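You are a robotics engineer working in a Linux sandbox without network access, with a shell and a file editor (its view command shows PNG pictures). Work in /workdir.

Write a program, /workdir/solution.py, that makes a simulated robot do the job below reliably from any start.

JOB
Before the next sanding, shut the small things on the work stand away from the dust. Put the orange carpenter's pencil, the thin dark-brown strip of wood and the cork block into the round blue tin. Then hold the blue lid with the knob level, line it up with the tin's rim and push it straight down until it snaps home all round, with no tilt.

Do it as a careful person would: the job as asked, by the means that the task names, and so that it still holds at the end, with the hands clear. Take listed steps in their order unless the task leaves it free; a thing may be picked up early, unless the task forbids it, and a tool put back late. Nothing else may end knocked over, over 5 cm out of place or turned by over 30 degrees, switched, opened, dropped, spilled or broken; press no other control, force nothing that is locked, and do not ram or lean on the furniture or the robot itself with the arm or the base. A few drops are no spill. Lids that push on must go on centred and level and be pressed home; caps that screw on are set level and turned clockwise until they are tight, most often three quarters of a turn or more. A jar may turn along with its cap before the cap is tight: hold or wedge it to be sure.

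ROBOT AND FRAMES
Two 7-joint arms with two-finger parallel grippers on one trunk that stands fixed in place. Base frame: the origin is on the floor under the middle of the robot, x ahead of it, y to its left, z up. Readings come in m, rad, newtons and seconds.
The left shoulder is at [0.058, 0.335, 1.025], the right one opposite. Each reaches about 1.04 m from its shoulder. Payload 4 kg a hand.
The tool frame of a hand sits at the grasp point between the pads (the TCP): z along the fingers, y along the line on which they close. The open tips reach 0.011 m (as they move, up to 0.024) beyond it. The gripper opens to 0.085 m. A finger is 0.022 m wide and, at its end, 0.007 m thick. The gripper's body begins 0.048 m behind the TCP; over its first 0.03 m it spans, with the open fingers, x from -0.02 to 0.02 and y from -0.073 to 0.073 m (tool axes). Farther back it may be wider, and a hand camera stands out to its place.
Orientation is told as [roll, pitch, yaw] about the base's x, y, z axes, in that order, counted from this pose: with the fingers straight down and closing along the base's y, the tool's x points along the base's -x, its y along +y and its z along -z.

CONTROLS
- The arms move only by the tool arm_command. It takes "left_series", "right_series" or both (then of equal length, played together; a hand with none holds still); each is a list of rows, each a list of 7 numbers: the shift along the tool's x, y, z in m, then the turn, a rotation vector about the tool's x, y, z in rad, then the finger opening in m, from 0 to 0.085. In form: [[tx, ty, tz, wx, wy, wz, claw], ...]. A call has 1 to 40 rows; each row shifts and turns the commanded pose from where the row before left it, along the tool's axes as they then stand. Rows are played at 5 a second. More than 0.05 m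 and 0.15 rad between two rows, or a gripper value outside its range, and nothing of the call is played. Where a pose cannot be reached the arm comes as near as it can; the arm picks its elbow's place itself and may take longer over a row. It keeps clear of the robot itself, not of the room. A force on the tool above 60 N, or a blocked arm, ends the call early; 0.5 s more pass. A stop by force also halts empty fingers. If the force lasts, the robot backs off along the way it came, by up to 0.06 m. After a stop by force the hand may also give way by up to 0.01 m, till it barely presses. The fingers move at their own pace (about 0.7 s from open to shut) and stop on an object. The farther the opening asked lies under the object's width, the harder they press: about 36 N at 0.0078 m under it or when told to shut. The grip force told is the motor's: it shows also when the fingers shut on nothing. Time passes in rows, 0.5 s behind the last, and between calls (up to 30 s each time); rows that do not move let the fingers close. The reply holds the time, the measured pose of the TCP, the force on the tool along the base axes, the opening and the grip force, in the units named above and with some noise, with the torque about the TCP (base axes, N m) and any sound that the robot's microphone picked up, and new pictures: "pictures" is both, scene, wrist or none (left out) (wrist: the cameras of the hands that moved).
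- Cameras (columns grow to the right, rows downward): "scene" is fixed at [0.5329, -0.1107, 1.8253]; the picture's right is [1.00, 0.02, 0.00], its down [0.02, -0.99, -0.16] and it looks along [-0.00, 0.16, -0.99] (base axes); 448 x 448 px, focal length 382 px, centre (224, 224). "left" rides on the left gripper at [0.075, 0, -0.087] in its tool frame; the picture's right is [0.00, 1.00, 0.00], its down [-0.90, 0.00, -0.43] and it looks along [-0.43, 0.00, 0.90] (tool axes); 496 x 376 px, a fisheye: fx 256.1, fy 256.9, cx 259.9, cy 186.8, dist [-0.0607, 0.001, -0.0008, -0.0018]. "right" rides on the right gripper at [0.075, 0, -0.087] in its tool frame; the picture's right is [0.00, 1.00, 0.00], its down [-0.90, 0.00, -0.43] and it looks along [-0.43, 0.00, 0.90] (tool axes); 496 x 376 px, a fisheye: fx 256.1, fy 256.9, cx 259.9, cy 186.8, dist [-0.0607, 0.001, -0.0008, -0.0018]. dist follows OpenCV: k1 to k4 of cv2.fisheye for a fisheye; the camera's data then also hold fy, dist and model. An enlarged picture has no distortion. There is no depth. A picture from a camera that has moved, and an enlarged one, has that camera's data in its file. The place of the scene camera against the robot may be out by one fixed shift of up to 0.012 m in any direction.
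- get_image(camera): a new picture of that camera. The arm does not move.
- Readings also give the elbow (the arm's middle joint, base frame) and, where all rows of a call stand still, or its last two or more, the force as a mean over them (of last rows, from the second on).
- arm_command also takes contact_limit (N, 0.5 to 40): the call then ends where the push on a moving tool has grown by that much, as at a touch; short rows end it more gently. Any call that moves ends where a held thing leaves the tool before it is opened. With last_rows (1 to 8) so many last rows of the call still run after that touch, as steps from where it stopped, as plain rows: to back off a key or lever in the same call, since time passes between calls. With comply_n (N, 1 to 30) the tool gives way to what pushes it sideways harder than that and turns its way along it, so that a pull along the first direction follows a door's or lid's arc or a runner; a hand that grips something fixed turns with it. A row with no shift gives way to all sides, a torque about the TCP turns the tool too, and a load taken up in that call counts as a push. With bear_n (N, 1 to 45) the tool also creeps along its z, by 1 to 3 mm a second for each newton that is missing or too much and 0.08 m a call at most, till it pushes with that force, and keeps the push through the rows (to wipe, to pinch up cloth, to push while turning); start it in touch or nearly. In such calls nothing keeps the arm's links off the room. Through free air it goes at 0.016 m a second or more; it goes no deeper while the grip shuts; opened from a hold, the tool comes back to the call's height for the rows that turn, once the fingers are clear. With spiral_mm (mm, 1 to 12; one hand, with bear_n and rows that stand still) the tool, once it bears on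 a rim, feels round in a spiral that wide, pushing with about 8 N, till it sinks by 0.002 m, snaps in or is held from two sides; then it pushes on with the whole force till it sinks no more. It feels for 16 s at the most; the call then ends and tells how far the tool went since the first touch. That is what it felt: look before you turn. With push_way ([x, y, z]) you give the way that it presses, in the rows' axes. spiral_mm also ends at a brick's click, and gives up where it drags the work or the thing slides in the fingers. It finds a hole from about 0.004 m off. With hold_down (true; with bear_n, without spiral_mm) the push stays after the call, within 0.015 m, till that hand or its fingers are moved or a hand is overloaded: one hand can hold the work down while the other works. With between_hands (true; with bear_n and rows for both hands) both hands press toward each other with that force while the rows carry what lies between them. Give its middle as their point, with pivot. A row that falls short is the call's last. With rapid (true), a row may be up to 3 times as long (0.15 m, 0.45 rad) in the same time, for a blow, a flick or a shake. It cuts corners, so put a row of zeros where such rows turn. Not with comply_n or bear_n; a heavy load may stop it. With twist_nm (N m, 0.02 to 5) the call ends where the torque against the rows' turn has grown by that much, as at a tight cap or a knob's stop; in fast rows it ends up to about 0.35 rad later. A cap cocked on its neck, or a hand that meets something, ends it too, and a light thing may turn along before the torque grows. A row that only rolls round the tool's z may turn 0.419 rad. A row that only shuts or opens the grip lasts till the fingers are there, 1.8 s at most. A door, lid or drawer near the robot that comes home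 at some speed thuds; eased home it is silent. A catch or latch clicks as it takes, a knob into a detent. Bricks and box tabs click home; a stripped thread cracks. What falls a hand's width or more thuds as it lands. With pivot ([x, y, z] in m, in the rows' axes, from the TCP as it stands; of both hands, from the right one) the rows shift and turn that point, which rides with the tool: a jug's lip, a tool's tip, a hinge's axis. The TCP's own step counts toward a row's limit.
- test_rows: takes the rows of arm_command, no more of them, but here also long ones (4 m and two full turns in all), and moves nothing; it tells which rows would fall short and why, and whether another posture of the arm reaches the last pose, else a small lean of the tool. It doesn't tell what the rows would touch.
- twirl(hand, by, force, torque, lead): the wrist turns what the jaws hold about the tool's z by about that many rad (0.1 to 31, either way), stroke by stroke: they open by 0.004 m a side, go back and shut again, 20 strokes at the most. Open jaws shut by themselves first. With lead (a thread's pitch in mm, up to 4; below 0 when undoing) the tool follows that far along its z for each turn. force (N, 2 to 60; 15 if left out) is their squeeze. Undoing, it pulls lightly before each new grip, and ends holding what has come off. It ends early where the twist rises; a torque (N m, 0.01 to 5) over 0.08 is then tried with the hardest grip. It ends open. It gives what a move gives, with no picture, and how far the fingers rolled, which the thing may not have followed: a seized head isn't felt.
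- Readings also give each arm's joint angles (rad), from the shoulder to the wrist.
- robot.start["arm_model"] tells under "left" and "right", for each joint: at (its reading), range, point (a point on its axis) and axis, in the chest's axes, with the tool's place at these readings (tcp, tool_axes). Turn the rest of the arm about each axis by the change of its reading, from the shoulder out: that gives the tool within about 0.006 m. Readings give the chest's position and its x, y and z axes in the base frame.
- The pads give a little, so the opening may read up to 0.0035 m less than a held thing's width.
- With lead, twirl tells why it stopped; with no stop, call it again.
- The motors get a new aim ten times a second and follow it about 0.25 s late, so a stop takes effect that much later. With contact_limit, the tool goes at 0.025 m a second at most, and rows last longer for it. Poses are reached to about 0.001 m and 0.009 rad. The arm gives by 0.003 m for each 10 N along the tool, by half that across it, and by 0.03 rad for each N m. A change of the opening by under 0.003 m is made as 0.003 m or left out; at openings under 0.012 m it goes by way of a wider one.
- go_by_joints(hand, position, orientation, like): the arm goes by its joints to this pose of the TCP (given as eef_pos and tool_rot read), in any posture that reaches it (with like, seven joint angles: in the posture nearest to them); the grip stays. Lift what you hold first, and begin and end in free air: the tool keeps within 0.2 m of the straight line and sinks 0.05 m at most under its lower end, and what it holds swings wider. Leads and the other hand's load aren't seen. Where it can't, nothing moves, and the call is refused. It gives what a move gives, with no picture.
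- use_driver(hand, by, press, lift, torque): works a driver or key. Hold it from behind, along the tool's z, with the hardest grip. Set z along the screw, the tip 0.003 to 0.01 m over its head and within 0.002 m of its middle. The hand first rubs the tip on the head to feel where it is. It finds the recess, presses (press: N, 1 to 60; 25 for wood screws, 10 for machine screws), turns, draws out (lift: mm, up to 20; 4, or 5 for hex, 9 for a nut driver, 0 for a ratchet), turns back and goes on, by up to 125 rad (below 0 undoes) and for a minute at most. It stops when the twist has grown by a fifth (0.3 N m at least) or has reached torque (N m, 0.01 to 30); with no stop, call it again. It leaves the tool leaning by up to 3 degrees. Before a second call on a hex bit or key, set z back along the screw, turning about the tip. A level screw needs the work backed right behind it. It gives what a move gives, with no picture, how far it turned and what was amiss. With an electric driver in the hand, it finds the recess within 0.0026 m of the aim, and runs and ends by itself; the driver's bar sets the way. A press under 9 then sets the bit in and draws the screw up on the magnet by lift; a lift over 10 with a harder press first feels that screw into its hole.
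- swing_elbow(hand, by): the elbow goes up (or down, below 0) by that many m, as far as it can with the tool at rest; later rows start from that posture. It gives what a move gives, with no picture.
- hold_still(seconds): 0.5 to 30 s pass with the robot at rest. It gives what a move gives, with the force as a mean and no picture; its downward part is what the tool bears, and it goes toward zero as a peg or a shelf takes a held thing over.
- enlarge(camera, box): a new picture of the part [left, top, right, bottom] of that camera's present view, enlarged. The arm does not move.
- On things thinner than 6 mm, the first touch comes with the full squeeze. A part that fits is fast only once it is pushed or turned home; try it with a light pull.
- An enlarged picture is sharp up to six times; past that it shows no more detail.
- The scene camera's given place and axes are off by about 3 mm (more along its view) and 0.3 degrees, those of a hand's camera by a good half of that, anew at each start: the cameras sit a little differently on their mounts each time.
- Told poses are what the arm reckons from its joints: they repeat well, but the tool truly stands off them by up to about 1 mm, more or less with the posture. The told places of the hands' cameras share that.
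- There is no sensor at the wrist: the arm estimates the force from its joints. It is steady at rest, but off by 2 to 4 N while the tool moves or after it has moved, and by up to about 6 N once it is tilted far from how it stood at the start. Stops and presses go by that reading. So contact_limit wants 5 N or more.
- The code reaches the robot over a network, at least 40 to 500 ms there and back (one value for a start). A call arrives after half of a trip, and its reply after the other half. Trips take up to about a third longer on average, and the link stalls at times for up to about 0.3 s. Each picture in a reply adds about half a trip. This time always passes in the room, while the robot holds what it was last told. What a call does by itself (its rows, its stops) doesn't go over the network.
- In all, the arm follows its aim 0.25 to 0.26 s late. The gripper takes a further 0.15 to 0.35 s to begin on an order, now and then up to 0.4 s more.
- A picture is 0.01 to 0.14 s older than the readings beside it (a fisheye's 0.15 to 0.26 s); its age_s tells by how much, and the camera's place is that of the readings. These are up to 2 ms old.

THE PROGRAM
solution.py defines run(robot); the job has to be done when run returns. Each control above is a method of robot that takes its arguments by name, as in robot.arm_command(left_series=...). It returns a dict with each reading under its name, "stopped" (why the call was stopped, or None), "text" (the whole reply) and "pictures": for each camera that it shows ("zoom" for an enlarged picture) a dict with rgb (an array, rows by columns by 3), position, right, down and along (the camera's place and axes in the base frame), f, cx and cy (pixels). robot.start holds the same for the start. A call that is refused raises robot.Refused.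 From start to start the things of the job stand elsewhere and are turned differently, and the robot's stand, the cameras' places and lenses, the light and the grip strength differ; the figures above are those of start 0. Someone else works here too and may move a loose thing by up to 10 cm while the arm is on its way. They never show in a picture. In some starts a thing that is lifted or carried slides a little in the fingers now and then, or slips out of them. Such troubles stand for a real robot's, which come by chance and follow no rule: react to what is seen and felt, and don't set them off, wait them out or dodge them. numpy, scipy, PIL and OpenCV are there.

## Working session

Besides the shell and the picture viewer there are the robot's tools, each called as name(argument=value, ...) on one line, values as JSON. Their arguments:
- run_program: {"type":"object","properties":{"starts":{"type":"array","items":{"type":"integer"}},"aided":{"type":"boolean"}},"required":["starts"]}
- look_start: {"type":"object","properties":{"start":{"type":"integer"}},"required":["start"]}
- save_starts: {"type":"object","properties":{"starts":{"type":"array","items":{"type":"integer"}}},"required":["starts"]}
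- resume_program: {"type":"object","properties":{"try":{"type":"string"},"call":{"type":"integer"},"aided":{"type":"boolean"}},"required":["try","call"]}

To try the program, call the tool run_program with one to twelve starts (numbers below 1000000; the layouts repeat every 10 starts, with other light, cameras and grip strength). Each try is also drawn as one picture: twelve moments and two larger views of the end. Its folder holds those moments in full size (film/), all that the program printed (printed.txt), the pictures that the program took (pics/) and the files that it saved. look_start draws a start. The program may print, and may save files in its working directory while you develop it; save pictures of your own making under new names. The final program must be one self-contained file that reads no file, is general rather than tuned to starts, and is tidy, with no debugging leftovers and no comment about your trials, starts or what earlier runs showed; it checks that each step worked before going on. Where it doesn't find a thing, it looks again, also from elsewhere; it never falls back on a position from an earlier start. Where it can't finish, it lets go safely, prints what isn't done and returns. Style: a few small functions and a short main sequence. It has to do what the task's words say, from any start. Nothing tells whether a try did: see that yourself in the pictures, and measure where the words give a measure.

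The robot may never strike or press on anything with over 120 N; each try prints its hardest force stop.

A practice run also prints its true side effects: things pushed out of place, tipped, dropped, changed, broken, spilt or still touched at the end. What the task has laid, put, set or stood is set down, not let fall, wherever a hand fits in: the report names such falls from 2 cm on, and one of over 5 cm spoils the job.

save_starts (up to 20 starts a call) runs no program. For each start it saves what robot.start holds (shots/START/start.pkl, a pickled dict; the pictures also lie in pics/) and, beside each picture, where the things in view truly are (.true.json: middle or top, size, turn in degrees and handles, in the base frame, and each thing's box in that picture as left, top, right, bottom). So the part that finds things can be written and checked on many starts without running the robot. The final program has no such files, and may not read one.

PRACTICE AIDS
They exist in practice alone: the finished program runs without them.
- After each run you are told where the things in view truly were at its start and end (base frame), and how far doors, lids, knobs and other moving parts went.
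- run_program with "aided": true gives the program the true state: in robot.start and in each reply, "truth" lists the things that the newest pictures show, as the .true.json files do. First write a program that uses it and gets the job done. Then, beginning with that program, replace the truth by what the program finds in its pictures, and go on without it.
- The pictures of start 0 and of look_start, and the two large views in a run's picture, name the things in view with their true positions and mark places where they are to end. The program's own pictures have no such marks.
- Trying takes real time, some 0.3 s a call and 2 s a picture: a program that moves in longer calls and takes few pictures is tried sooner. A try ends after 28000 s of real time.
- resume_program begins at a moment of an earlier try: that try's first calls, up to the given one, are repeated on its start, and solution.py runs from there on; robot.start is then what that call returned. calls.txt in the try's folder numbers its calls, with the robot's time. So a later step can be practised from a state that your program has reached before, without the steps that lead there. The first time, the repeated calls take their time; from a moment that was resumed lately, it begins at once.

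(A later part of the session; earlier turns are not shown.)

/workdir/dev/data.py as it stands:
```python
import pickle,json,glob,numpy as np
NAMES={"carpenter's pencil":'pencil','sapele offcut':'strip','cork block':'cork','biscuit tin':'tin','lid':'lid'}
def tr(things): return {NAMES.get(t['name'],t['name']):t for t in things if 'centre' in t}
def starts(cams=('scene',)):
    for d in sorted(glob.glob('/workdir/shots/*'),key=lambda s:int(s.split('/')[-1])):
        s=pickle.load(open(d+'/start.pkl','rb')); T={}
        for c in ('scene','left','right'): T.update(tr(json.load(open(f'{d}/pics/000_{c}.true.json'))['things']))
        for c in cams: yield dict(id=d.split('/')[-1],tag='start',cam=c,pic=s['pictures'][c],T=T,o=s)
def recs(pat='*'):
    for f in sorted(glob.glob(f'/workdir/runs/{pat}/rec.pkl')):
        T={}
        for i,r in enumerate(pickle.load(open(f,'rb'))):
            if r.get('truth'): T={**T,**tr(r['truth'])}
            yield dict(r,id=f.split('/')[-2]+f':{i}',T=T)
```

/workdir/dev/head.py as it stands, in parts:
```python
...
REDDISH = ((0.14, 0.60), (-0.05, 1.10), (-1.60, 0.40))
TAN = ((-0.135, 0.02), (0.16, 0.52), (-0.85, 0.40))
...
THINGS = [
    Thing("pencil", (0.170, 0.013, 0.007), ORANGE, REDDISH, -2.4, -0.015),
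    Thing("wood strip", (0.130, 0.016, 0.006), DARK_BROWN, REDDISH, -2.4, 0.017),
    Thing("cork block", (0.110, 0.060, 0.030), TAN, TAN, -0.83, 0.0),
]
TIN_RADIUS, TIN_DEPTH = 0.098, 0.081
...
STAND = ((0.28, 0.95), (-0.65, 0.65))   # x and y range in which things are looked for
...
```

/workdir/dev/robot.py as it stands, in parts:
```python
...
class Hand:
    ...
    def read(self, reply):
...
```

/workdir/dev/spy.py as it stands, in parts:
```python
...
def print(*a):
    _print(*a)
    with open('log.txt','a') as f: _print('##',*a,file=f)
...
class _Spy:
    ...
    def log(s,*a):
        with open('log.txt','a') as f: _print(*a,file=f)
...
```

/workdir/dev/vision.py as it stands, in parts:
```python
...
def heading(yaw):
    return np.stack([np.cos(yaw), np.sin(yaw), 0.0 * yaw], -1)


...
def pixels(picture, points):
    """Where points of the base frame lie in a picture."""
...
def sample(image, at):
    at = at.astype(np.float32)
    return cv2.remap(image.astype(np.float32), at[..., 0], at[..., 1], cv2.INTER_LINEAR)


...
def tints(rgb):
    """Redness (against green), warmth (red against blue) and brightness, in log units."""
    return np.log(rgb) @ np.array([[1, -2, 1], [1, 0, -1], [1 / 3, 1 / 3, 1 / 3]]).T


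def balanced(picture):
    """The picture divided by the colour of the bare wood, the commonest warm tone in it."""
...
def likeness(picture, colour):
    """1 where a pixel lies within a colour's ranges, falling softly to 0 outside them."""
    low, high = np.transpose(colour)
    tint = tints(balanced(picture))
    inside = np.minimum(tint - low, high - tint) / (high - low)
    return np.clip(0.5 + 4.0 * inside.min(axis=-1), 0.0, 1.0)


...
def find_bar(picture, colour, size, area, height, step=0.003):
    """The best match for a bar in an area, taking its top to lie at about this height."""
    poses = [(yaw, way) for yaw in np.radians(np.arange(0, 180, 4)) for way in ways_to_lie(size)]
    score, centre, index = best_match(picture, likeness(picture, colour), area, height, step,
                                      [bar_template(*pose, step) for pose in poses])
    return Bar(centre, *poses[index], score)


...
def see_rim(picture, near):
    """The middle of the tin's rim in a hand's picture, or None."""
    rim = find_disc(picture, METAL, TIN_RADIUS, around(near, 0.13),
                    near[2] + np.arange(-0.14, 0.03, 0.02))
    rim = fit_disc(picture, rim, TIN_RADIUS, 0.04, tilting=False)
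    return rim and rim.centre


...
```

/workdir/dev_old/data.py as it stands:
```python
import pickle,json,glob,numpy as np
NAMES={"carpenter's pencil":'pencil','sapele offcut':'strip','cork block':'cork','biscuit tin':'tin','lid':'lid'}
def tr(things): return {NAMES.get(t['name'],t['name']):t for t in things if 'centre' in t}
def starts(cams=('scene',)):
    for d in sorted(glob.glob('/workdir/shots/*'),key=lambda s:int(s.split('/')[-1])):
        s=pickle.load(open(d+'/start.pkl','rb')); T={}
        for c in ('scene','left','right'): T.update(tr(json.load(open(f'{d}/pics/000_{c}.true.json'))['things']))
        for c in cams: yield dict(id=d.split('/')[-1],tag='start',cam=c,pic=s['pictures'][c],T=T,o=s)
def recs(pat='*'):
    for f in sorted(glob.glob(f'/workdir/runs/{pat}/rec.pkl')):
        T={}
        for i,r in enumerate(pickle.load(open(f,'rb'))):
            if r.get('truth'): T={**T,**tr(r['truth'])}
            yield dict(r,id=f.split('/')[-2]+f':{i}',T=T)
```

run_program(starts=[21,23,26,27,28,29,32,34], aided=true)

```text
start 21: the program ran to its end; ended at 558 s after 236 calls; force stops 0; side effects: case cork was dropped, not set down; cork block was let fall 8 cm into its place; picture: runs/016_start21/film.png
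truly, at the start (base frame, m): carpenter's pencil middle [0.662, -0.22, 0.759], turned -172.0 degrees; biscuit tin top [0.44, 0.0, 0.778], turned 180.0 degrees; sapele offcut middle [0.687, -0.398, 0.759], turned 95.0 degrees; cork block middle [0.7, 0.2, 0.771], turned 180.0 degrees; biscuit tin middle [0.44, 0.0, 0.816], turned 180.0 degrees; orbital sander switch middle [0.48, -0.47, 0.92], turned to 0.1 degrees (shut 0.0, open 50.0); orbital sander middle [0.464, -0.467, 0.841], turned -100.0 degrees; lid middle [0.45, -0.25, 0.791], turned 180.0 degrees; long MDF board middle [0.45, -0.24, 0.765], turned -79.0 degrees; 120 grit sanding disc middle [0.545, 0.225, 0.757], turned -160.0 degrees; worn sanding disc middle [0.68, -0.035, 0.757], turned -130.0 degrees
truly, at the end (base frame, m): carpenter's pencil middle [0.435, 0.002, 0.781], turned -139.0 degrees; sapele offcut middle [0.455, -0.02, 0.781], turned 42.0 degrees; cork block middle [0.438, 0.021, 0.815], turned 145.0 degrees; biscuit tin middle [0.444, -0.006, 0.816], turned 178.0 degrees; orbital sander switch middle [0.48, -0.47, 0.92], turned to -0.0 degrees (shut 0.0, open 50.0); orbital sander middle [0.464, -0.467, 0.841], turned -100.0 degrees; 120 grit sanding disc middle [0.475, -0.805, 0.757], turned -140.0 degrees; 180 grit sanding disc middle [0.6, -0.81, 0.757], turned 180.0 degrees; cordless work light switch middle [0.796, -0.66, 0.842], turned to -0.0 degrees (shut 0.0, open 50.0); work light's battery pack release key middle [0.774, -0.525, 0.802], turned to -0.0 degrees (shut 0.0, open 14.0); work light's battery pack middle [0.765, -0.467, 0.799], turned -171.0 degrees; cordless work light middle [0.786, -0.599, 0.796], turned -171.0 degrees
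truly, parts that move: orbital sander switch turns from 0 (shut) to 50 (open) degrees: 0.1 at the start, 0 to 0.1 on the way, -0 at the end; cordless work light switch turns from 0 (shut) to 50 (open) degrees: -0 at the start, -0 to -0 on the way, -0 at the end; work light's battery pack release key turns from 0 (shut) to 14 (open) degrees: -0 at the start, -0 to -0 on the way, -0 at the end
Setback: the right hand did not get there: INJECTED: the held thing left the tool
Setback: the pencil did not come down to the tin's floor
Done: the pencil in the tin
Setback: the right hand did not get there: INJECTED: the held thing left the tool
Setback: the tin stood in the way
Done: the wood strip in the tin
Setback: the left hand did not get there: INJECTED: the held thing left the tool
Done: the cork block in the tin
Done: the tin in its place
Setback: the right hand did not get there: INJECTED: the held thing left the tool
Setback: the lid has moved
Setback: the lid has moved
Setback: the lid has moved
Setback: the lid has moved
Setback: the lid has moved
Setback: the lid has moved
Setback: the lid has moved
Not done: the lid snapped on

start 23: the program ran to its end; ended at 396 s after 185 calls; force stops 0; side effects: none; picture: runs/016_start23/film.png
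truly, at the start (base frame, m): carpenter's pencil middle [0.662, -0.17, 0.759], turned -172.0 degrees; biscuit tin top [0.44, 0.05, 0.778], turned 180.0 degrees; sapele offcut middle [0.672, -0.327, 0.759], turned 83.0 degrees; cork block middle [0.7, 0.25, 0.771], turned -180.0 degrees; biscuit tin middle [0.44, 0.05, 0.816], turned 180.0 degrees; orbital sander switch middle [0.481, -0.419, 0.92], turned to 0.1 degrees (shut 0.0, open 50.0); lid middle [0.45, -0.2, 0.791], turned 180.0 degrees; orbital sander middle [0.464, -0.417, 0.841], turned -100.0 degrees; 120 grit sanding disc middle [0.545, 0.275, 0.757], turned -160.0 degrees; long MDF board middle [0.45, -0.19, 0.765], turned -79.0 degrees; worn sanding disc middle [0.68, 0.015, 0.757], turned -130.0 degrees
truly, at the end (base frame, m): carpenter's pencil middle [0.429, 0.061, 0.781], turned -137.0 degrees; biscuit tin top [0.44, 0.05, 0.778], turned 180.0 degrees; sapele offcut middle [0.564, -0.115, 0.759], turned 99.0 degrees; cork block middle [0.7, 0.25, 0.771], turned -180.0 degrees; biscuit tin middle [0.44, 0.05, 0.816], turned 180.0 degrees; orbital sander switch middle [0.481, -0.419, 0.92], turned to -0.0 degrees (shut 0.0, open 50.0); orbital sander middle [0.464, -0.417, 0.841], turned -100.0 degrees; 120 grit sanding disc middle [0.475, -0.755, 0.757], turned -140.0 degrees; 180 grit sanding disc middle [0.6, -0.76, 0.757], turned -180.0 degrees; cordless work light switch middle [0.796, -0.61, 0.842], turned to -0.0 degrees (shut 0.0, open 50.0); work light's battery pack release key middle [0.775, -0.474, 0.802], turned to -0.0 degrees (shut 0.0, open 14.0); cordless work light middle [0.786, -0.549, 0.796], turned -171.0 degrees; work light's battery pack middle [0.765, -0.417, 0.799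], turned -171.0 degrees; 120 grit sanding disc middle [0.545, 0.275, 0.757], turned -160.0 degrees
truly, parts that move: orbital sander switch turns from 0 (shut) to 50 (open) degrees: 0.1 at the start, 0 to 0.1 on the way, -0 at the end; cordless work light switch turns from 0 (shut) to 50 (open) degrees: -0 at the start, -0 to -0 on the way, -0 at the end; work light's battery pack release key turns from 0 (shut) to 14 (open) degrees: -0 at the start, -0 to -0 on the way, -0 at the end
Setback: the right hand did not get there: INJECTED: the held thing left the tool
Done: the pencil in the tin
Setback: the right hand did not get there: INJECTED: the held thing left the tool
Setback: the fingers did not get hold of the wood strip
Setback: the fingers did not get hold of the wood strip
Setback: the fingers did not get hold of the wood strip
Setback: the fingers did not get hold of the wood strip
Setback: the fingers did not get hold of the wood strip
Setback: the fingers did not get hold of the wood strip
Setback: the fingers did not get hold of the wood strip
Not done: the wood strip in the tin
Not done: the cork block in the tin
Not done: the tin in its place
Not done: the lid snapped on

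start 26: the program ran to its end; ended at 624 s after 258 calls; force stops 0; side effects: none; picture: runs/016_start26/film.png
truly, at the start (base frame, m): carpenter's pencil middle [0.662, -0.12, 0.759], turned -172.0 degrees; biscuit tin top [0.44, 0.1, 0.778], turned 180.0 degrees; sapele offcut middle [0.675, -0.22, 0.759], turned -176.0 degrees; cork block middle [0.706, 0.263, 0.771], turned -89.0 degrees; biscuit tin middle [0.44, 0.1, 0.816], turned 180.0 degrees; orbital sander switch middle [0.48, -0.37, 0.92], turned to 0.1 degrees (shut 0.0, open 50.0); lid middle [0.45, -0.15, 0.791], turned 180.0 degrees; orbital sander middle [0.464, -0.367, 0.841], turned -100.0 degrees; long MDF board middle [0.45, -0.14, 0.765], turned -79.0 degrees
truly, at the end (base frame, m): carpenter's pencil middle [0.436, 0.112, 0.781], turned -137.0 degrees; biscuit tin top [0.442, 0.097, 0.778], turned 177.0 degrees; sapele offcut middle [0.455, 0.088, 0.781], turned -137.0 degrees; cork block middle [0.439, 0.099, 0.8], turned -48.0 degrees; biscuit tin middle [0.442, 0.097, 0.816], turned 177.0 degrees; orbital sander switch middle [0.48, -0.37, 0.92], turned to -0.0 degrees (shut 0.0, open 50.0); 120 grit sanding disc middle [0.475, -0.705, 0.757], turned -140.0 degrees; orbital sander middle [0.464, -0.367, 0.841], turned -101.0 degrees; 180 grit sanding disc middle [0.6, -0.71, 0.757], turned 180.0 degrees; cordless work light switch middle [0.796, -0.56, 0.842], turned to -0.0 degrees (shut 0.0, open 50.0); 120 grit sanding disc middle [0.545, 0.325, 0.757], turned -160.0 degrees; cordless work light middle [0.786, -0.499, 0.796], turned -171.0 degrees; work light's battery pack release key middle [0.774, -0.425, 0.802], turned to -0.0 degrees (shut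 0.0, open 14.0)
truly, parts that move: orbital sander switch turns from 0 (shut) to 50 (open) degrees: 0.1 at the start, 0 to 0.1 on the way, -0 at the end; cordless work light switch turns from 0 (shut) to 50 (open) degrees: -0 at the start, -0 to -0 on the way, -0 at the end; work light's battery pack release key turns from 0 (shut) to 14 (open) degrees: -0 at the start, -0 to -0 on the way, -0 at the end
Setback: the right hand did not get there: INJECTED: the held thing left the tool
Setback: the tin stood in the way
Done: the pencil in the tin
Setback: the right hand did not get there: INJECTED: the held thing left the tool
Done: the wood strip in the tin
Setback: the left hand did not get there: INJECTED: the held thing left the tool
Setback: the tin stood in the way
Done: the cork block in the tin
Done: the tin in its place
Setback: the right hand did not get there: INJECTED: the held thing left the tool
Setback: the fingers did not get hold of the lid
Setback: the lid has moved
Setback: the lid has moved
Setback: the lid lies askew on the tin
Done: the lid snapped on

start 27: the program ran to its end; ended at 572 s after 232 calls; force stops 0; side effects: none; picture: runs/016_start27/film.png
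truly, at the start (base frame, m): carpenter's pencil middle [0.712, -0.12, 0.759], turned -172.0 degrees; biscuit tin top [0.49, 0.1, 0.778], turned 180.0 degrees; sapele offcut middle [0.736, -0.256, 0.759], turned -99.0 degrees; cork block middle [0.75, 0.3, 0.771], turned 180.0 degrees; biscuit tin middle [0.49, 0.1, 0.816], turned 180.0 degrees; orbital sander switch middle [0.53, -0.37, 0.92], turned to 0.1 degrees (shut 0.0, open 50.0); lid middle [0.5, -0.15, 0.791], turned 180.0 degrees; long MDF board middle [0.5, -0.14, 0.765], turned -79.0 degrees
truly, at the end (base frame, m): carpenter's pencil middle [0.481, 0.117, 0.781], turned -141.0 degrees; biscuit tin top [0.494, 0.102, 0.778], turned 174.0 degrees; sapele offcut middle [0.503, 0.091, 0.781], turned -141.0 degrees; cork block middle [0.492, 0.106, 0.8], turned 129.0 degrees; biscuit tin middle [0.494, 0.102, 0.816], turned 174.0 degrees; orbital sander switch middle [0.53, -0.37, 0.92], turned to -0.0 degrees (shut 0.0, open 50.0); 120 grit sanding disc middle [0.525, -0.705, 0.757], turned -140.0 degrees; orbital sander middle [0.514, -0.367, 0.841], turned -101.0 degrees; 180 grit sanding disc middle [0.65, -0.71, 0.757], turned 180.0 degrees; 120 grit sanding disc middle [0.595, 0.325, 0.757], turned -160.0 degrees; cordless work light switch middle [0.846, -0.56, 0.842], turned to -0.0 degrees (shut 0.0, open 50.0)
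truly, parts that move: orbital sander switch turns from 0 (shut) to 50 (open) degrees: 0.1 at the start, 0 to 0.1 on the way, -0 at the end; cordless work light switch turns from 0 (shut) to 50 (open) degrees: -0 at the start, -0 to -0 on the way, -0 at the end
Setback: the right hand did not get there: INJECTED: the held thing left the tool
Setback: the tin stood in the way
Done: the pencil in the tin
Setback: the right hand did not get there: INJECTED: the held thing left the tool
Done: the wood strip in the tin
Setback: the left hand did not get there: INJECTED: the held thing left the tool
Done: the cork block in the tin
Done: the tin in its place
Setback: the right hand did not get there: INJECTED: the held thing left the tool
Setback: the lid has moved
Setback: the lid has moved
Setback: the lid has moved
Setback: the lid has moved
Setback: the lid has moved
Setback: the lid has moved
Setback: the lid has moved
Not done: the lid snapped on

start 28: the program ran to its end; ended at 358 s after 144 calls; force stops 0; side effects: stand pencil was dropped, not set down; carpenter's pencil was let fall 11 cm into its place; picture: runs/016_start28/film.png
truly, at the start (base frame, m): carpenter's pencil middle [0.662, -0.17, 0.759], turned -172.0 degrees; biscuit tin top [0.44, 0.05, 0.778], turned 180.0 degrees; sapele offcut middle [0.684, -0.279, 0.759], turned 101.0 degrees; cork block middle [0.7, 0.25, 0.771], turned 180.0 degrees; biscuit tin middle [0.44, 0.05, 0.816], turned 180.0 degrees; orbital sander switch middle [0.48, -0.42, 0.92], turned to 0.1 degrees (shut 0.0, open 50.0); 120 grit sanding disc middle [0.545, 0.275, 0.757], turned -160.0 degrees; lid middle [0.45, -0.2, 0.791], turned 180.0 degrees; orbital sander middle [0.464,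 -0.417, 0.841], turned -100.0 degrees; long MDF board middle [0.45, -0.19, 0.765], turned -79.0 degrees; worn sanding disc middle [0.68, 0.015, 0.757], turned -130.0 degrees
truly, at the end (base frame, m): carpenter's pencil middle [0.543, -0.057, 0.778], turned -164.0 degrees; biscuit tin top [0.44, 0.05, 0.778], turned 180.0 degrees; sapele offcut middle [0.684, -0.279, 0.759], turned 101.0 degrees; cork block middle [0.7, 0.25, 0.771], turned 180.0 degrees; biscuit tin middle [0.44, 0.05, 0.816], turned 180.0 degrees; orbital sander switch middle [0.48, -0.42, 0.92], turned to 0.0 degrees (shut 0.0, open 50.0); orbital sander middle [0.464, -0.417, 0.841], turned -100.0 degrees; 120 grit sanding disc middle [0.475, -0.755, 0.757], turned -140.0 degrees; 180 grit sanding disc middle [0.6, -0.76, 0.757], turned 180.0 degrees; cordless work light switch middle [0.796, -0.61, 0.842], turned to -0.0 degrees (shut 0.0, open 50.0); work light's battery pack release key middle [0.774, -0.475, 0.802], turned to -0.0 degrees (shut 0.0, open 14.0); cordless work light middle [0.786, -0.549, 0.796], turned -171.0 degrees; work light's battery pack middle [0.765, -0.417, 0.799], turned -171.0 degrees; 120 grit sanding disc middle [0.545, 0.275, 0.757], turned -160.0 degrees
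truly, parts that move: orbital sander switch turns from 0 (shut) to 50 (open) degrees: 0.1 at the start, 0 to 0.1 on the way, 0 at the end; cordless work light switch turns from 0 (shut) to 50 (open) degrees: -0 at the start, -0 to -0 on the way, -0 at the end; work light's battery pack release key turns from 0 (shut) to 14 (open) degrees: -0 at the start, -0 to -0 on the way, -0 at the end
Setback: the right hand did not get there: INJECTED: the held thing left the tool
Setback: the pencil is nowhere to be seen
Setback: the pencil is nowhere to be seen
Setback: the pencil is nowhere to be seen
Setback: the pencil is nowhere to be seen
Setback: the pencil is nowhere to be seen
Setback: the pencil is nowhere to be seen
Setback: the pencil is nowhere to be seen
Not done: the pencil in the tin
Not done: the wood strip in the tin
Not done: the cork block in the tin
Not done: the tin in its place
Not done: the lid snapped on

start 29: the program ran to its end; ended at 553 s after 232 calls; force stops 0; side effects: none; picture: runs/016_start29/film.png
truly, at the start (base frame, m): carpenter's pencil middle [0.612, -0.12, 0.759], turned -172.0 degrees; biscuit tin top [0.39, 0.1, 0.778], turned 180.0 degrees; sapele offcut middle [0.627, -0.252, 0.759], turned 95.0 degrees; cork block middle [0.65, 0.3, 0.771], turned 180.0 degrees; biscuit tin middle [0.39, 0.1, 0.816], turned 180.0 degrees; orbital sander switch middle [0.43, -0.37, 0.92], turned to 0.1 degrees (shut 0.0, open 50.0); lid middle [0.4, -0.15, 0.791], turned 180.0 degrees; orbital sander middle [0.414, -0.367, 0.841], turned -100.0 degrees; long MDF board middle [0.4, -0.14, 0.765], turned -79.0 degrees; 120 grit sanding disc middle [0.495, 0.325, 0.757], turned -160.0 degrees
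truly, at the end (base frame, m): carpenter's pencil middle [0.388, 0.116, 0.781], turned -142.0 degrees; biscuit tin top [0.394, 0.102, 0.778], turned 176.0 degrees; sapele offcut middle [0.407, 0.088, 0.781], turned 37.0 degrees; cork block middle [0.39, 0.103, 0.8], turned 130.0 degrees; biscuit tin middle [0.394, 0.102, 0.816], turned 176.0 degrees; orbital sander switch middle [0.429, -0.371, 0.92], turned to -0.0 degrees (shut 0.0, open 50.0); 120 grit sanding disc middle [0.425, -0.705, 0.757], turned -140.0 degrees; orbital sander middle [0.414, -0.368, 0.841], turned -102.0 degrees; 180 grit sanding disc middle [0.55, -0.71, 0.757], turned 180.0 degrees; cordless work light switch middle [0.746, -0.56, 0.842], turned to -0.0 degrees (shut 0.0, open 50.0); cordless work light middle [0.736, -0.499, 0.796], turned -171.0 degrees; 120 grit sanding disc middle [0.495, 0.325, 0.757], turned -160.0 degrees; work light's battery pack release key middle [0.724, -0.425, 0.802], turned to -0.0 degrees (shut 0.0, open 14.0); work light's battery pack middle [0.715, -0.367, 0.799], turned -171.0 degrees
truly, parts that move: orbital sander switch turns from 0 (shut) to 50 (open) degrees: 0.1 at the start, 0 to 0.1 on the way, -0 at the end; cordless work light switch turns from 0 (shut) to 50 (open) degrees: -0 at the start, -0 to -0 on the way, -0 at the end; work light's battery pack release key turns from 0 (shut) to 14 (open) degrees: -0 at the start, -0 to -0 on the way, -0 at the end
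Setback: the right hand did not get there: INJECTED: the held thing left the tool
Done: the pencil in the tin
Setback: the right hand did not get there: INJECTED: the held thing left the tool
Setback: the tin stood in the way
Done: the wood strip in the tin
Setback: the left hand did not get there: INJECTED: the held thing left the tool
Setback: the tin stood in the way
Done: the cork block in the tin
Done: the tin in its place
Setback: the right hand did not get there: INJECTED: the held thing left the tool
Setback: the lid lies askew on the tin
Done: the lid snapped on

start 32: the program ran to its end; ended at 652 s after 240 calls; force stops 0; side effects: case cork was dropped, not set down; cork block was let fall 12 cm into its place; picture: runs/016_start32/film.png
truly, at the start (base frame, m): carpenter's pencil middle [0.662, -0.17, 0.759], turned -172.0 degrees; biscuit tin top [0.44, 0.05, 0.778], turned 180.0 degrees; sapele offcut middle [0.695, -0.276, 0.759], turned -117.0 degrees; cork block middle [0.7, 0.25, 0.771], turned -180.0 degrees; biscuit tin middle [0.44, 0.05, 0.816], turned 180.0 degrees; orbital sander switch middle [0.481, -0.419, 0.92], turned to 0.1 degrees (shut 0.0, open 50.0); 120 grit sanding disc middle [0.545, 0.275, 0.757], turned -160.0 degrees; lid middle [0.45, -0.2, 0.791], turned 180.0 degrees; orbital sander middle [0.464, -0.417, 0.841], turned -100.0 degrees; long MDF board middle [0.45, -0.19, 0.765], turned -79.0 degrees; worn sanding disc middle [0.68, 0.015, 0.757], turned -130.0 degrees
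truly, at the end (base frame, m): carpenter's pencil middle [0.469, 0.016, 0.862], turned -143.0 degrees; biscuit tin top [0.44, 0.05, 0.778], turned 180.0 degrees; sapele offcut middle [0.487, 0.023, 0.781], turned -124.0 degrees; cork block middle [0.585, 0.159, 0.771], turned 159.0 degrees; biscuit tin middle [0.44, 0.05, 0.816], turned 180.0 degrees; orbital sander switch middle [0.481, -0.419, 0.92], turned to -0.0 degrees (shut 0.0, open 50.0); orbital sander middle [0.464, -0.417, 0.841], turned -100.0 degrees; 120 grit sanding disc middle [0.475, -0.755, 0.757], turned -140.0 degrees; 180 grit sanding disc middle [0.6, -0.76, 0.757], turned -180.0 degrees; cordless work light switch middle [0.796, -0.61, 0.842], turned to -0.0 degrees (shut 0.0, open 50.0); work light's battery pack release key middle [0.775, -0.474, 0.802], turned to -0.0 degrees (shut 0.0, open 14.0); cordless work light middle [0.786, -0.549, 0.796], turned -171.0 degrees; work light's battery pack middle [0.765, -0.417, 0.799], turned -171.0 degrees; 120 grit sanding disc middle [0.545, 0.275, 0.757], turned -160.0 degrees
truly, parts that move: orbital sander switch turns from 0 (shut) to 50 (open) degrees: 0.1 at the start, 0 to 0.1 on the way, -0 at the end; cordless work light switch turns from 0 (shut) to 50 (open) degrees: -0 at the start, -0 to -0 on the way, -0 at the end; work light's battery pack release key turns from 0 (shut) to 14 (open) degrees: -0 at the start, -0 to -0 on the way, -0 at the end
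Setback: the right hand did not get there: INJECTED: the held thing left the tool
Done: the pencil in the tin
Setback: the right hand did not get there: INJECTED: the held thing left the tool
Done: the wood strip in the tin
Setback: the left hand did not get there: INJECTED: the held thing left the tool
Setback: the cork block did not come down to the tin's floor
Setback: the cork block did not come down to the tin's floor
Setback: the cork block did not come down to the tin's floor
Setback: the cork block did not come down to the tin's floor
Setback: the cork block did not come down to the tin's floor
Setback: the cork block did not come down to the tin's floor
Setback: the cork block did not come down to the tin's floor
Not done: the cork block in the tin
Not done: the tin in its place
Not done: the lid snapped on

start 34: the program ran to its end; ended at 554 s after 222 calls; force stops 0; side effects: biscuit tin was pushed out of place; case cork was dropped, not set down; cork block was let fall 10 cm into its place; picture: runs/016_start34/film.png
truly, at the start (base frame, m): carpenter's pencil middle [0.662, -0.17, 0.759], turned -172.0 degrees; biscuit tin top [0.44, 0.05, 0.778], turned 180.0 degrees; sapele offcut middle [0.686, -0.278, 0.759], turned 92.0 degrees; cork block middle [0.701, 0.215, 0.771], turned 91.0 degrees; biscuit tin middle [0.44, 0.05, 0.816], turned 180.0 degrees; orbital sander switch middle [0.48, -0.42, 0.92], turned to 0.1 degrees (shut 0.0, open 50.0); lid middle [0.45, -0.2, 0.791], turned 180.0 degrees; long MDF board middle [0.45, -0.19, 0.765], turned -79.0 degrees; orbital sander middle [0.464, -0.417, 0.841], turned -100.0 degrees; 120 grit sanding disc middle [0.545, 0.275, 0.757], turned -160.0 degrees; worn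 sanding disc middle [0.68, 0.015, 0.757], turned -130.0 degrees
truly, at the end (base frame, m): carpenter's pencil middle [0.356, 0.085, 0.781], turned -138.0 degrees; biscuit tin top [0.364, 0.071, 0.778], turned 176.0 degrees; sapele offcut middle [0.374, 0.06, 0.781], turned 42.0 degrees; cork block middle [0.503, 0.179, 0.782], turned 103.0 degrees; biscuit tin middle [0.364, 0.071, 0.816], turned 176.0 degrees; orbital sander switch middle [0.48, -0.42, 0.92], turned to -0.0 degrees (shut 0.0, open 50.0); orbital sander middle [0.464, -0.417, 0.841], turned -101.0 degrees; 120 grit sanding disc middle [0.475, -0.755, 0.757], turned -140.0 degrees; 180 grit sanding disc middle [0.6, -0.76, 0.757], turned 180.0 degrees; cordless work light switch middle [0.796, -0.61, 0.842], turned to -0.0 degrees (shut 0.0, open 50.0); work light's battery pack release key middle [0.774, -0.475, 0.802], turned to -0.0 degrees (shut 0.0, open 14.0); cordless work light middle [0.786, -0.549, 0.796], turned -171.0 degrees; work light's battery pack middle [0.765, -0.417, 0.799], turned -171.0 degrees; 120 grit sanding disc middle [0.545, 0.275, 0.757], turned -160.0 degrees
truly, parts that move: orbital sander switch turns from 0 (shut) to 50 (open) degrees: 0.1 at the start, 0 to 0.1 on the way, -0 at the end; cordless work light switch turns from 0 (shut) to 50 (open) degrees: -0 at the start, -0 to -0 on the way, -0 at the end; work light's battery pack release key turns from 0 (shut) to 14 (open) degrees: -0 at the start, -0 to -0 on the way, -0 at the end
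Setback: the right hand did not get there: INJECTED: the held thing left the tool
Setback: the tin stood in the way
Done: the pencil in the tin
Setback: the right hand did not get there: INJECTED: the held thing left the tool
Setback: the tin stood in the way
Done: the wood strip in the tin
Setback: the left hand did not get there: INJECTED: the held thing left the tool
Setback: the tin stood in the way
Setback: the cork block has moved
Setback: the cork block has moved
Setback: the cork block has moved
Setback: the cork block has moved
Setback: the cork block has moved
Setback: the cork block has moved
Not done: the cork block in the tin
Not done: the tin in its place
Not done: the lid snapped on
```

```bash
cd /workdir && for s in 21 27; do echo == $s; awk '/INJECTED 21/{f=1} f' runs/016_start$s/log.txt | grep -E "T lid|see_lid|go<take|##" | cut -c1-130 | sed -n 1,12p; done; echo == 34;  awk '/INJECTED 60/{f=1} f' runs/016_start34/log.txt | grep -E "T cork|T tin|see_bar|go<take|##" | cut -c1-130 | sed -n 1,16p; echo == 32; awk '/INJECTED 13/{f=1} f' runs/016_start32/log.txt | grep -E "T pen|hides|cover|##|picture" | cut -c1-130 | sed -n 1,7p; echo == 23; awk '/INJECTED 16/{f=1} f' runs/016_start23/log.txt | grep -E "T strip|see_bar|<take|##" | cut -c1-130 | sed -n 1,14p; echo == 28; grep "T pen" runs/016_start28/log.txt | tail -1
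```

```text
== 21
        T lid [0.448, -0.14, 0.839] -179.0 30
## Setback: the right hand did not get there: INJECTED: the held thing left the tool
        = see_lid [ 0.4476 -0.1384  0.8363] [ 0.0068 -0.476   0.8794] 0.8667
181 456 r go<take<shut_tin [0.4474, -0.1681, 0.8911] [-0.337, 0.368, -2.316] F [2.2, -0.3, 1.2] g 0.0432
        = see_lid [ 0.4706 -0.1059  0.8381] [0.4155 0.1018 0.9039] 0.9167
## Setback: the lid has moved
        = see_lid [ 0.4474 -0.1384  0.8363] [ 0.0056 -0.4758  0.8795] 0.8833
189 472 r go<take<shut_tin [0.4479, -0.168, 0.891] [-0.333, 0.377, -2.314] F [2.3, -1.8, -0.5] g 0.0436
        = see_lid [ 0.4705 -0.1062  0.8381] [0.4123 0.0982 0.9057] 0.9056
## Setback: the lid has moved
        = see_lid [ 0.4473 -0.138   0.8366] [ 0.005  -0.472   0.8816] 0.85
197 487 r go<take<shut_tin [0.4473, -0.167, 0.8908] [-0.332, 0.368, -2.316] F [2.5, -1.6, 1.1] g 0.0432
== 27
        T lid [0.489, -0.02, 0.844] -177.0 34
## Setback: the right hand did not get there: INJECTED: the held thing left the tool
        = see_lid [ 0.491  -0.0125  0.8427] [-0.0603 -0.5284  0.8468] 0.7556
177 457 r go<take<shut_tin [0.4866, -0.0459, 0.8947] [-0.33, 0.469, -2.333] F [-0.4, 1.9, -0.1] g 0.0437
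        = see_lid [0.5139 0.018  0.8491] [0.35   0.045  0.9357] 0.9
## Setback: the lid has moved
        = see_lid [ 0.4912 -0.0125  0.8426] [-0.0581 -0.5289  0.8467] 0.7389
185 475 r go<take<shut_tin [0.4866, -0.0451, 0.8949] [-0.333, 0.466, -2.33] F [-0.3, 1.0, 0.5] g 0.0429
        = see_lid [0.5141 0.0187 0.8489] [0.3559 0.0545 0.9329] 0.9
## Setback: the lid has moved
        = see_lid [ 0.4908 -0.0126  0.8425] [-0.0588 -0.5283  0.847 ] 0.7722
193 494 r go<take<shut_tin [0.4879, -0.0444, 0.8939] [-0.326, 0.466, -2.325] F [-0.5, 1.2, 0.1] g 0.0432
== 34
        T cork [0.504, 0.179, 0.782] 103.0 24
## Setback: the left hand did not get there: INJECTED: the held thing left the tool
        = see_bar [0.5048 0.1784 0.7933] 1.8118 [0.11 0.06 0.03] 0.7125
        T cork [0.503, 0.179, 0.782] 103.0 22
        T tin [0.364, 0.071, 0.816] 176.0 0
## Setback: the tin stood in the way
        = see_bar [0.5027 0.177  0.7917] 1.7963 [0.11 0.06 0.03] 0.85
156 393 l go<take<put_away [0.5033, 0.1771, 0.832] [-0.002, -0.002, 1.794] F [-0.9, -0.1, 0.3] g 0.0824
        = see_bar None
## Setback: the cork block has moved
        = see_bar [0.503  0.1762 0.7943] 1.7975 [0.11 0.06 0.03] 0.825
168 422 l go<take<put_away [0.5036, 0.1763, 0.8335] [-0.002, -0.004, 1.798] F [-0.8, 0.3, 0.1] g 0.0824
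        = see_bar None
## Setback: the cork block has moved
        = see_bar [0.5026 0.1769 0.7936] 1.7982 [0.11 0.06 0.03] 0.8375
180 454 l go<take<put_away [0.5032, 0.1766, 0.8333] [0.0, -0.001, 1.794] F [-0.1, -0.6, 0.7] g 0.0824
== 32
        T pencil [0.468, 0.017, 0.862] -143.0 0
## Setback: the right hand did not get there: INJECTED: the held thing left the tool
26 look<look_into_tin<lies_in_tin picture right
        = floor_cover 0.00266
        = hides_rim False
## Done: the pencil in the tin
29 views<search<put_away picture scene
== 23
        T strip [0.564, -0.115, 0.759] 99.0 180
## Setback: the right hand did not get there: INJECTED: the held thing left the tool
        = see_bar [ 0.5633 -0.1147  0.762 ] 1.7308 [0.13  0.016 0.006] 1.0
72 162 r go<hover<take [0.5633, -0.1145, 0.9608] [-0.004, 0.002, -1.408] F [-0.9, -1.2, -1.7] g 0.0384
73 169 r go<take<put_away [0.5623, -0.1142, 0.8021] [-0.003, 0.0, -1.406] F [-0.9, -0.1, -1.8] g 0.0384
74 look<take<put_away picture right
        = see_bar [ 0.5642 -0.1143  0.763 ] 1.7287 [0.13  0.016 0.006] 1.0
75 170 r go<take<put_away [0.5654, -0.1143, 0.8043] [0.002, -0.007, -1.417] F [-1.0, -1.4, -2.4] g 0.0384
76 172 r feel<take<put_away [0.5654, -0.114, 0.7964] [0.0, -0.007, -1.417] F [-1.0, -1.3, -2.0] g 0.0384 stopped in row 5 (right h
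78 174 r shut<take<put_away [0.5648, -0.1145, 0.799] [0.002, -0.007, -1.417] F [-0.7, -1.0, -2.1] g 0.0
79 175 r let_go<take<put_away [0.5648, -0.1145, 0.799] [0.002, -0.007, -1.417] F [-0.6, -0.8, -2.2] g 0.012
## Setback: the fingers did not get hold of the wood strip
        = see_bar [ 0.5639 -0.1142  0.7607] 1.7359 [0.13  0.016 0.006] 1.0
89 197 r go<hover<take [0.5642, -0.114, 0.9616] [-0.002, 0.002, -1.402] F [-3.6, -0.9, -1.0] g 0.0384
== 28
        T pencil [0.543, -0.057, 0.778] -164.0 89
```

```bash
cd /workdir && cat > dev/v6.py <<'E'
import sys; sys.path.insert(0,'dev')
from data import *
from PIL import Image, ImageDraw
# args: run:marker:tagprefix:k  -> k-th picture with the tag after the log marker
ims=[]
for a in sys.argv[1:]:
    run,marker,tag,k=a.split(':')
    n=next(int(l.split()[0]) for l in open(f'runs/{run}/log.txt') if marker in l and l[0]!='#')
    r=[r for r in recs(run) if r['n']>n and r['tag'].startswith(tag)][int(k)]
    im=Image.fromarray(r['pic']['rgb'])
    if r['cam']=='scene': im=im.crop((140,150,339,300)).resize((496,376),Image.LANCZOS)
    ImageDraw.Draw(im).text((3,3),r['id']+' '+r['tag'],fill=(0,255,0)); ims.append(im)
W=Image.new('RGB',(496*3,376*((len(ims)+2)//3)))
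for i,m in enumerate(ims): W.paste(m,(496*(i%3),376*(i//3)))
W.save('pics/a.png')
E
python3 dev/v6.py '016_start21:INJECTED 21:look<take:0' '016_start27:INJECTED 21:look<take:0' '016_start34:INJECTED 60:look<take:0' '016_start32:INJECTED 13:look<look_into:0' '016_start23:INJECTED 16:look<take:0' '016_start28:INJECTED 13:views:0'
```

```text
(no output)
```

View /workdir/pics/a.png

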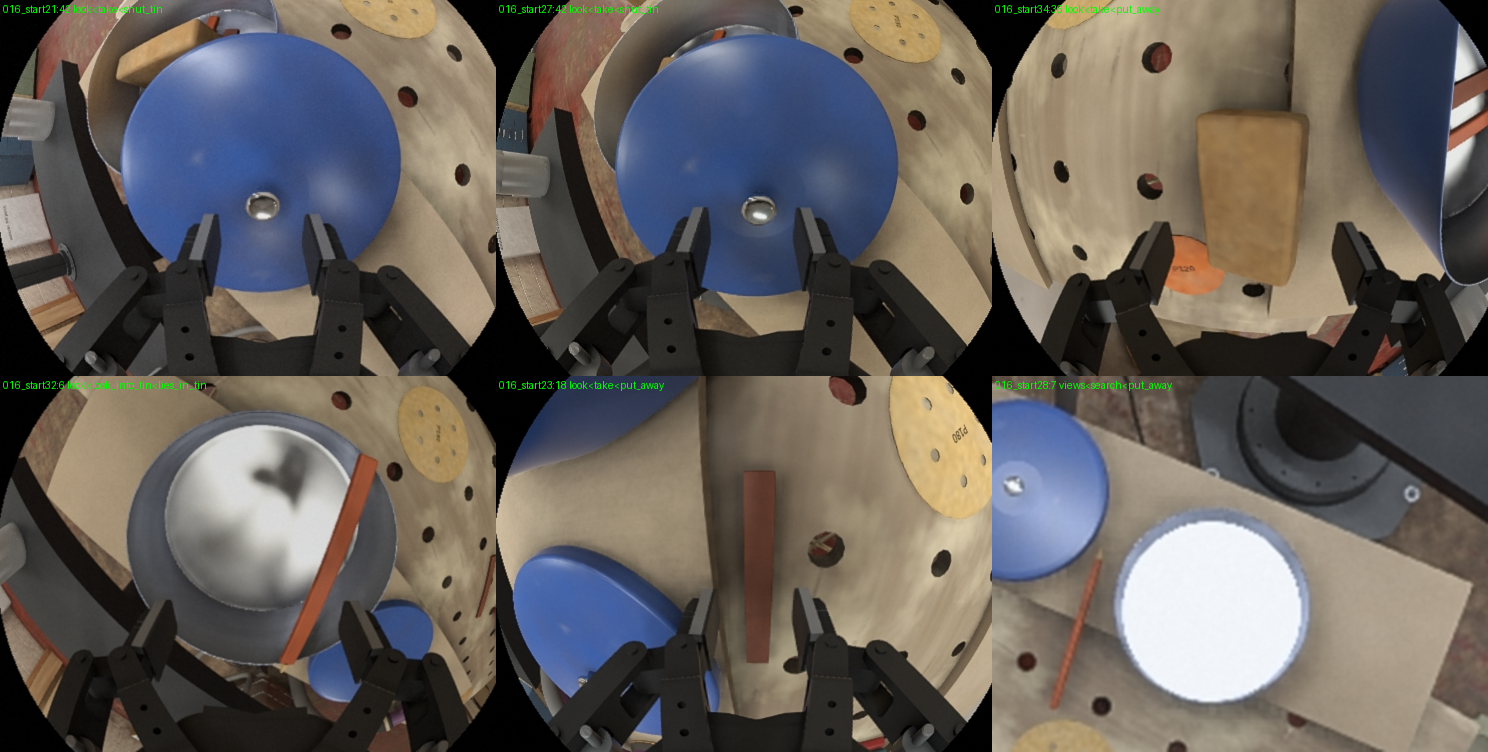

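```bash
cd /workdir && cat > dev/t8.py <<'E'
import sys,time; sys.path.insert(0,'dev')
from data import *
exec(open('dev/head.py').read()+open('dev/vision.py').read())
np.set_printoptions(precision=2,suppress=True,linewidth=170)
RING=heading(np.radians(np.arange(360)))
def cr(L,picture,rim,w):
    spokes = RING[:, None] * (TIN_RADIUS + np.linspace(*w, 13))[:, None]
    return sample(L, pixels(picture, rim + spokes)).min(axis=1).max()
S={}
for r in recs(sys.argv[1]):
    if not r['tag'].startswith('look<look_into_tin'): continue
    pic=r['pic'];T=r['T']; c=np.array(T['tin']['centre']);c[2]=.859
    rim=see_rim(pic,c)
    if rim is None: continue
    st=[]
    for k in ('pencil','strip','cork'):
        if k in T and norm((T[k]['centre']-c)[:2])<.1: st.append(k[0]+('^' if T[k]['centre'][2]>.83 else ''))
    L=[likeness(pic,col) for col in (REDDISH,TAN)]
    S.setdefault(''.join(st),[]).append([cr(l,pic,rim,w) for l in L for w in ((-.004,.004),(-.006,.002),(-.007,.001),(-.008,0.0),(-.01,-.003))])
for k,v in sorted(S.items()): v=np.array(v); print(f'{k:8}',len(v),v.min(0) if '^' in k else '',v.max(0))
E
python3 dev/t8.py '01[0-6]*'
cat > dev/t11.py <<'E'
import sys,time; sys.path.insert(0,'dev')
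from data import *
exec(open('dev/head.py').read()+open('dev/vision.py').read())
np.set_printoptions(precision=2,suppress=True,linewidth=170)
th=THINGS[0]
for r in [r for r in recs('016_start28') if 'views' in r['tag']][2:7]:
    pic=r['pic']; b=find_bar(pic,th.colour,th.size,STAND,.778); t=r['T']['pencil']
    P=np.array(t['centre'])+np.linspace(-.06,.06,5)[:,None]*heading(np.radians(t['yaw']))
    b2=find_bar(pic,th.close_colour,th.size,STAND,.778)
    v=sample(tints(balanced(pic)),pixels(pic,(P[:,None]+np.linspace(-.01,.01,9)[:,None]*heading(np.radians(t['yaw']+90)))))
    print(r['cam'],b.centre,round(b.score,2),b.size,'|',b2.centre,round(b2.score,2),[v[i,np.argmax(v[i,:,0])] for i in (0,2,4)])
E
python3 dev/t11.py
```

```text
         103  [0.12 0.1  0.1  0.07 0.08 0.   0.   0.   0.   0.  ]
c        1  [0. 0. 0. 0. 0. 0. 0. 0. 0. 0.]
p        43  [0.07 0.14 0.14 0.14 0.3  0.   0.   0.   0.   0.  ]
p^       3 [0.21 1.   1.   1.   1.   0.   0.   0.   0.   0.  ] [1. 1. 1. 1. 1. 0. 0. 0. 0. 0.]
p^s      8 [0.15 1.   1.   1.   1.   0.   0.   0.   0.   0.  ] [0.36 1.   1.   1.   1.   0.   0.   0.   0.   0.  ]
ps       31  [0.1  0.1  0.1  0.14 0.34 0.   0.   0.   0.   0.  ]
ps^      2 [1. 1. 1. 1. 1. 0. 0. 0. 0. 0.] [1. 1. 1. 1. 1. 0. 0. 0. 0. 0.]
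psc      49  [0.31 0.14 0.15 0.14 0.54 0.   0.   0.   0.   0.  ]
s        31  [0.03 0.05 0.05 0.05 0.14 0.   0.   0.   0.   0.  ]
sc       1  [0.07 0.   0.   0.   0.   0.   0.   0.   0.   0.  ]
scene [ 0.54 -0.06  0.78] 0.49 (0.17, 0.007, 0.013) | [ 0.54 -0.06  0.78] 0.79 [array([ 0.27,  0.48, -0.34], dtype=float32), array([ 0.3 ,  0.51, -0.33], dtype=float32), array([ 0.27,  0.42, -0.31], dtype=float32)]
right [ 0.53 -0.06  0.78] 0.49 (0.17, 0.007, 0.013) | [ 0.52 -0.06  0.78] 0.69 [array([ 0.3 ,  0.75, -0.52], dtype=float32), array([ 0.3 ,  0.61, -0.37], dtype=float32), array([ 0.32,  0.75, -0.61], dtype=float32)]
left [ 0.45 -0.11  0.78] 0.18 (0.17, 0.007, 0.013) | [0.61 0.34 0.78] 0.43 [array([0., 0., 0.], dtype=float32), array([ 0.03,  0.1 , -1.08], dtype=float32), array([ 0.18, -0.16, -0.57], dtype=float32)]
right [ 0.54 -0.06  0.78] 0.29 (0.17, 0.007, 0.013) | [ 0.54 -0.06  0.78] 0.91 [array([ 0.3 ,  0.69, -0.41], dtype=float32), array([ 0.32,  0.61, -0.34], dtype=float32), array([ 0.34,  0.54, -0.36], dtype=float32)]
left [ 0.55 -0.06  0.78] 0.26 (0.17, 0.007, 0.013) | [ 0.54 -0.06  0.78] 0.88 [array([ 0.28,  0.73, -0.44], dtype=float32), array([ 0.29,  0.69, -0.42], dtype=float32), array([ 0.31,  0.51, -0.42], dtype=float32)]
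```

```bash
cd /workdir && cat > dev/t9.py <<'E'
import sys,time; sys.path.insert(0,'dev')
from data import *
exec(open('dev/head.py').read()+open('dev/vision.py').read())
np.set_printoptions(precision=2,suppress=True,linewidth=170)
TH=dict(zip(('pencil','strip'),THINGS)); S={}
_lk=likeness; MASK=None
def likeness(p,c):
    L=_lk(p,c)
    if MASK is not None: cv2.line(L,*[tuple(int(a) for a in q) for q in MASK],0,14)
    return L
seen=set()
for r in list(starts())+[r for r in recs('01[06]*') if r['tag'].startswith('views')]:
    for k,th in TH.items():
        if k not in r['T']: continue
        t=r['T'][k]; key=(r['id'].split(':')[0],k,r['cam'],tuple(np.round(t['centre'],2)))
        if key in seen or norm((np.array(t['centre'])-r['T']['tin']['centre'])[:2])<.1 and t['centre'][2]<.8: continue
        seen.add(key); out=[]
        for col in (th.colour,th.close_colour):
            MASK=None; b=find_bar(r['pic'],col,th.size,STAND,.778); e=norm((b.centre-t['centre'])[:2])
            MASK=pixels(r['pic'],np.array(t['centre'])+np.outer([-.5,.5],heading(np.radians(t['yaw'])))*th.size[0])
            f=find_bar(r['pic'],col,th.size,STAND,.778)
            out+=[b.score*(e<.03),f.score]
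        if out[2]<.6 or out[3]>.58 or out[0]<.6: print(r['id'],k,r['cam'],np.array(out),f.centre,t['centre'],t['tilt'])
        S.setdefault((k,r['cam']),[]).append(out)
for k,v in sorted(S.items()): v=np.array(v); print(k,len(v),v.min(0),v.max(0))
E
python3 dev/t9.py | tail -32
```

```text
010_start14:0 strip scene [0.92 0.47 0.88 0.6 ] [ 0.65 -0.17  0.78] [0.686, -0.278, 0.759] 0
010_start15:0 strip scene [0.91 0.46 0.85 0.6 ] [ 0.6  -0.12  0.78] [0.641, -0.215, 0.759] 0
010_start2:0 strip scene [0.93 0.37 0.88 0.62] [ 0.68 -0.16  0.78] [0.695, -0.276, 0.759] 0
010_start8:0 pencil scene [0.75 0.16 0.91 0.77] [ 0.72 -0.43  0.78] [0.662, -0.17, 0.759] 0
010_start8:0 strip scene [0.94 0.6  0.9  0.61] [ 0.64 -0.17  0.78] [0.684, -0.279, 0.759] 0
010_start9:0 pencil scene [0.88 0.12 0.86 0.66] [ 0.69 -0.4   0.78] [0.612, -0.12, 0.759] 0
010_start9:0 strip scene [0.88 0.6  0.86 0.6 ] [ 0.6  -0.13  0.78] [0.627, -0.252, 0.759] 0
016_start21:0 pencil scene [0.93 0.11 0.87 0.59] [ 0.68 -0.37  0.78] [0.662, -0.22, 0.759] 0
016_start21:0 strip scene [0.88 0.5  0.85 0.62] [ 0.64 -0.22  0.78] [0.687, -0.398, 0.759] 0
016_start21:7 pencil scene [0.94 0.11 0.83 0.59] [ 0.68 -0.37  0.78] [0.607, -0.147, 0.769] 173
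016_start23:0 pencil scene [0.89 0.11 0.83 0.6 ] [ 0.67 -0.3   0.78] [0.662, -0.17, 0.759] 0
016_start23:0 strip scene [0.85 0.5  0.85 0.6 ] [ 0.64 -0.18  0.78] [0.672, -0.327, 0.759] 0
016_start23:7 pencil scene [0.88 0.1  0.89 0.6 ] [ 0.67 -0.3   0.78] [0.592, -0.087, 0.77] 173
016_start23:16 strip scene [0.92 0.56 0.91 0.6 ] [0.41 0.05 0.78] [0.564, -0.115, 0.759] 180
016_start26:0 pencil scene [0.89 0.09 0.87 0.58] [ 0.65 -0.21  0.78] [0.662, -0.12, 0.759] 0
016_start26:7 pencil scene [0.77 0.11 0.89 0.58] [ 0.65 -0.21  0.78] [0.535, 0.001, 0.776] 169
016_start26:19 strip scene [0.   0.48 0.   0.58] [ 0.81 -0.44  0.78] [0.442, 0.077, 0.862] 0
016_start27:0 strip scene [0.93 0.57 0.86 0.58] [ 0.69 -0.13  0.78] [0.736, -0.256, 0.759] 0
016_start27:19 strip scene [0.87 0.58 0.81 0.61] [0.44 0.18 0.78] [0.498, 0.09, 0.862] 0
016_start28:0 strip scene [0.89 0.74 0.85 0.66] [ 0.73 -0.43  0.78] [0.684, -0.279, 0.759] 0
016_start28:7 pencil scene [0.49 0.12 0.79 0.57] [ 0.68 -0.25  0.78] [0.543, -0.057, 0.778] 89
016_start29:0 pencil scene [0.87 0.13 0.86 0.59] [ 0.63 -0.22  0.78] [0.612, -0.12, 0.759] 0
016_start29:0 strip scene [0.89 0.43 0.88 0.6 ] [ 0.6  -0.12  0.78] [0.627, -0.252, 0.759] 0
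016_start29:7 pencil scene [0.78 0.17 0.88 0.59] [ 0.63 -0.22  0.78] [0.511, -0.018, 0.773] 9
016_start32:0 strip scene [0.91 0.34 0.86 0.58] [ 0.64 -0.18  0.78] [0.695, -0.276, 0.759] 0
016_start32:7 pencil scene [0.   0.11 0.   0.57] [ 0.68 -0.3   0.78] [0.468, 0.017, 0.862] 0
016_start34:0 pencil scene [0.89 0.1  0.87 0.58] [ 0.69 -0.25  0.78] [0.662, -0.17, 0.759] 0
016_start34:0 strip scene [0.94 0.49 0.9  0.59] [ 0.65 -0.17  0.78] [0.686, -0.278, 0.759] 0
016_start34:6 pencil scene [0.42 0.09 0.82 0.58] [ 0.69 -0.25  0.78] [0.541, -0.054, 0.775] 11
016_start34:19 strip scene [0.83 0.54 0.7  0.62] [0.39 0.09 0.78] [0.521, -0.025, 0.777] 180
('pencil', 'scene') 67 [0.   0.07 0.   0.53] [0.94 0.17 0.94 0.78]
('strip', 'scene') 64 [0.   0.34 0.   0.56] [0.97 0.74 0.97 0.81]
```

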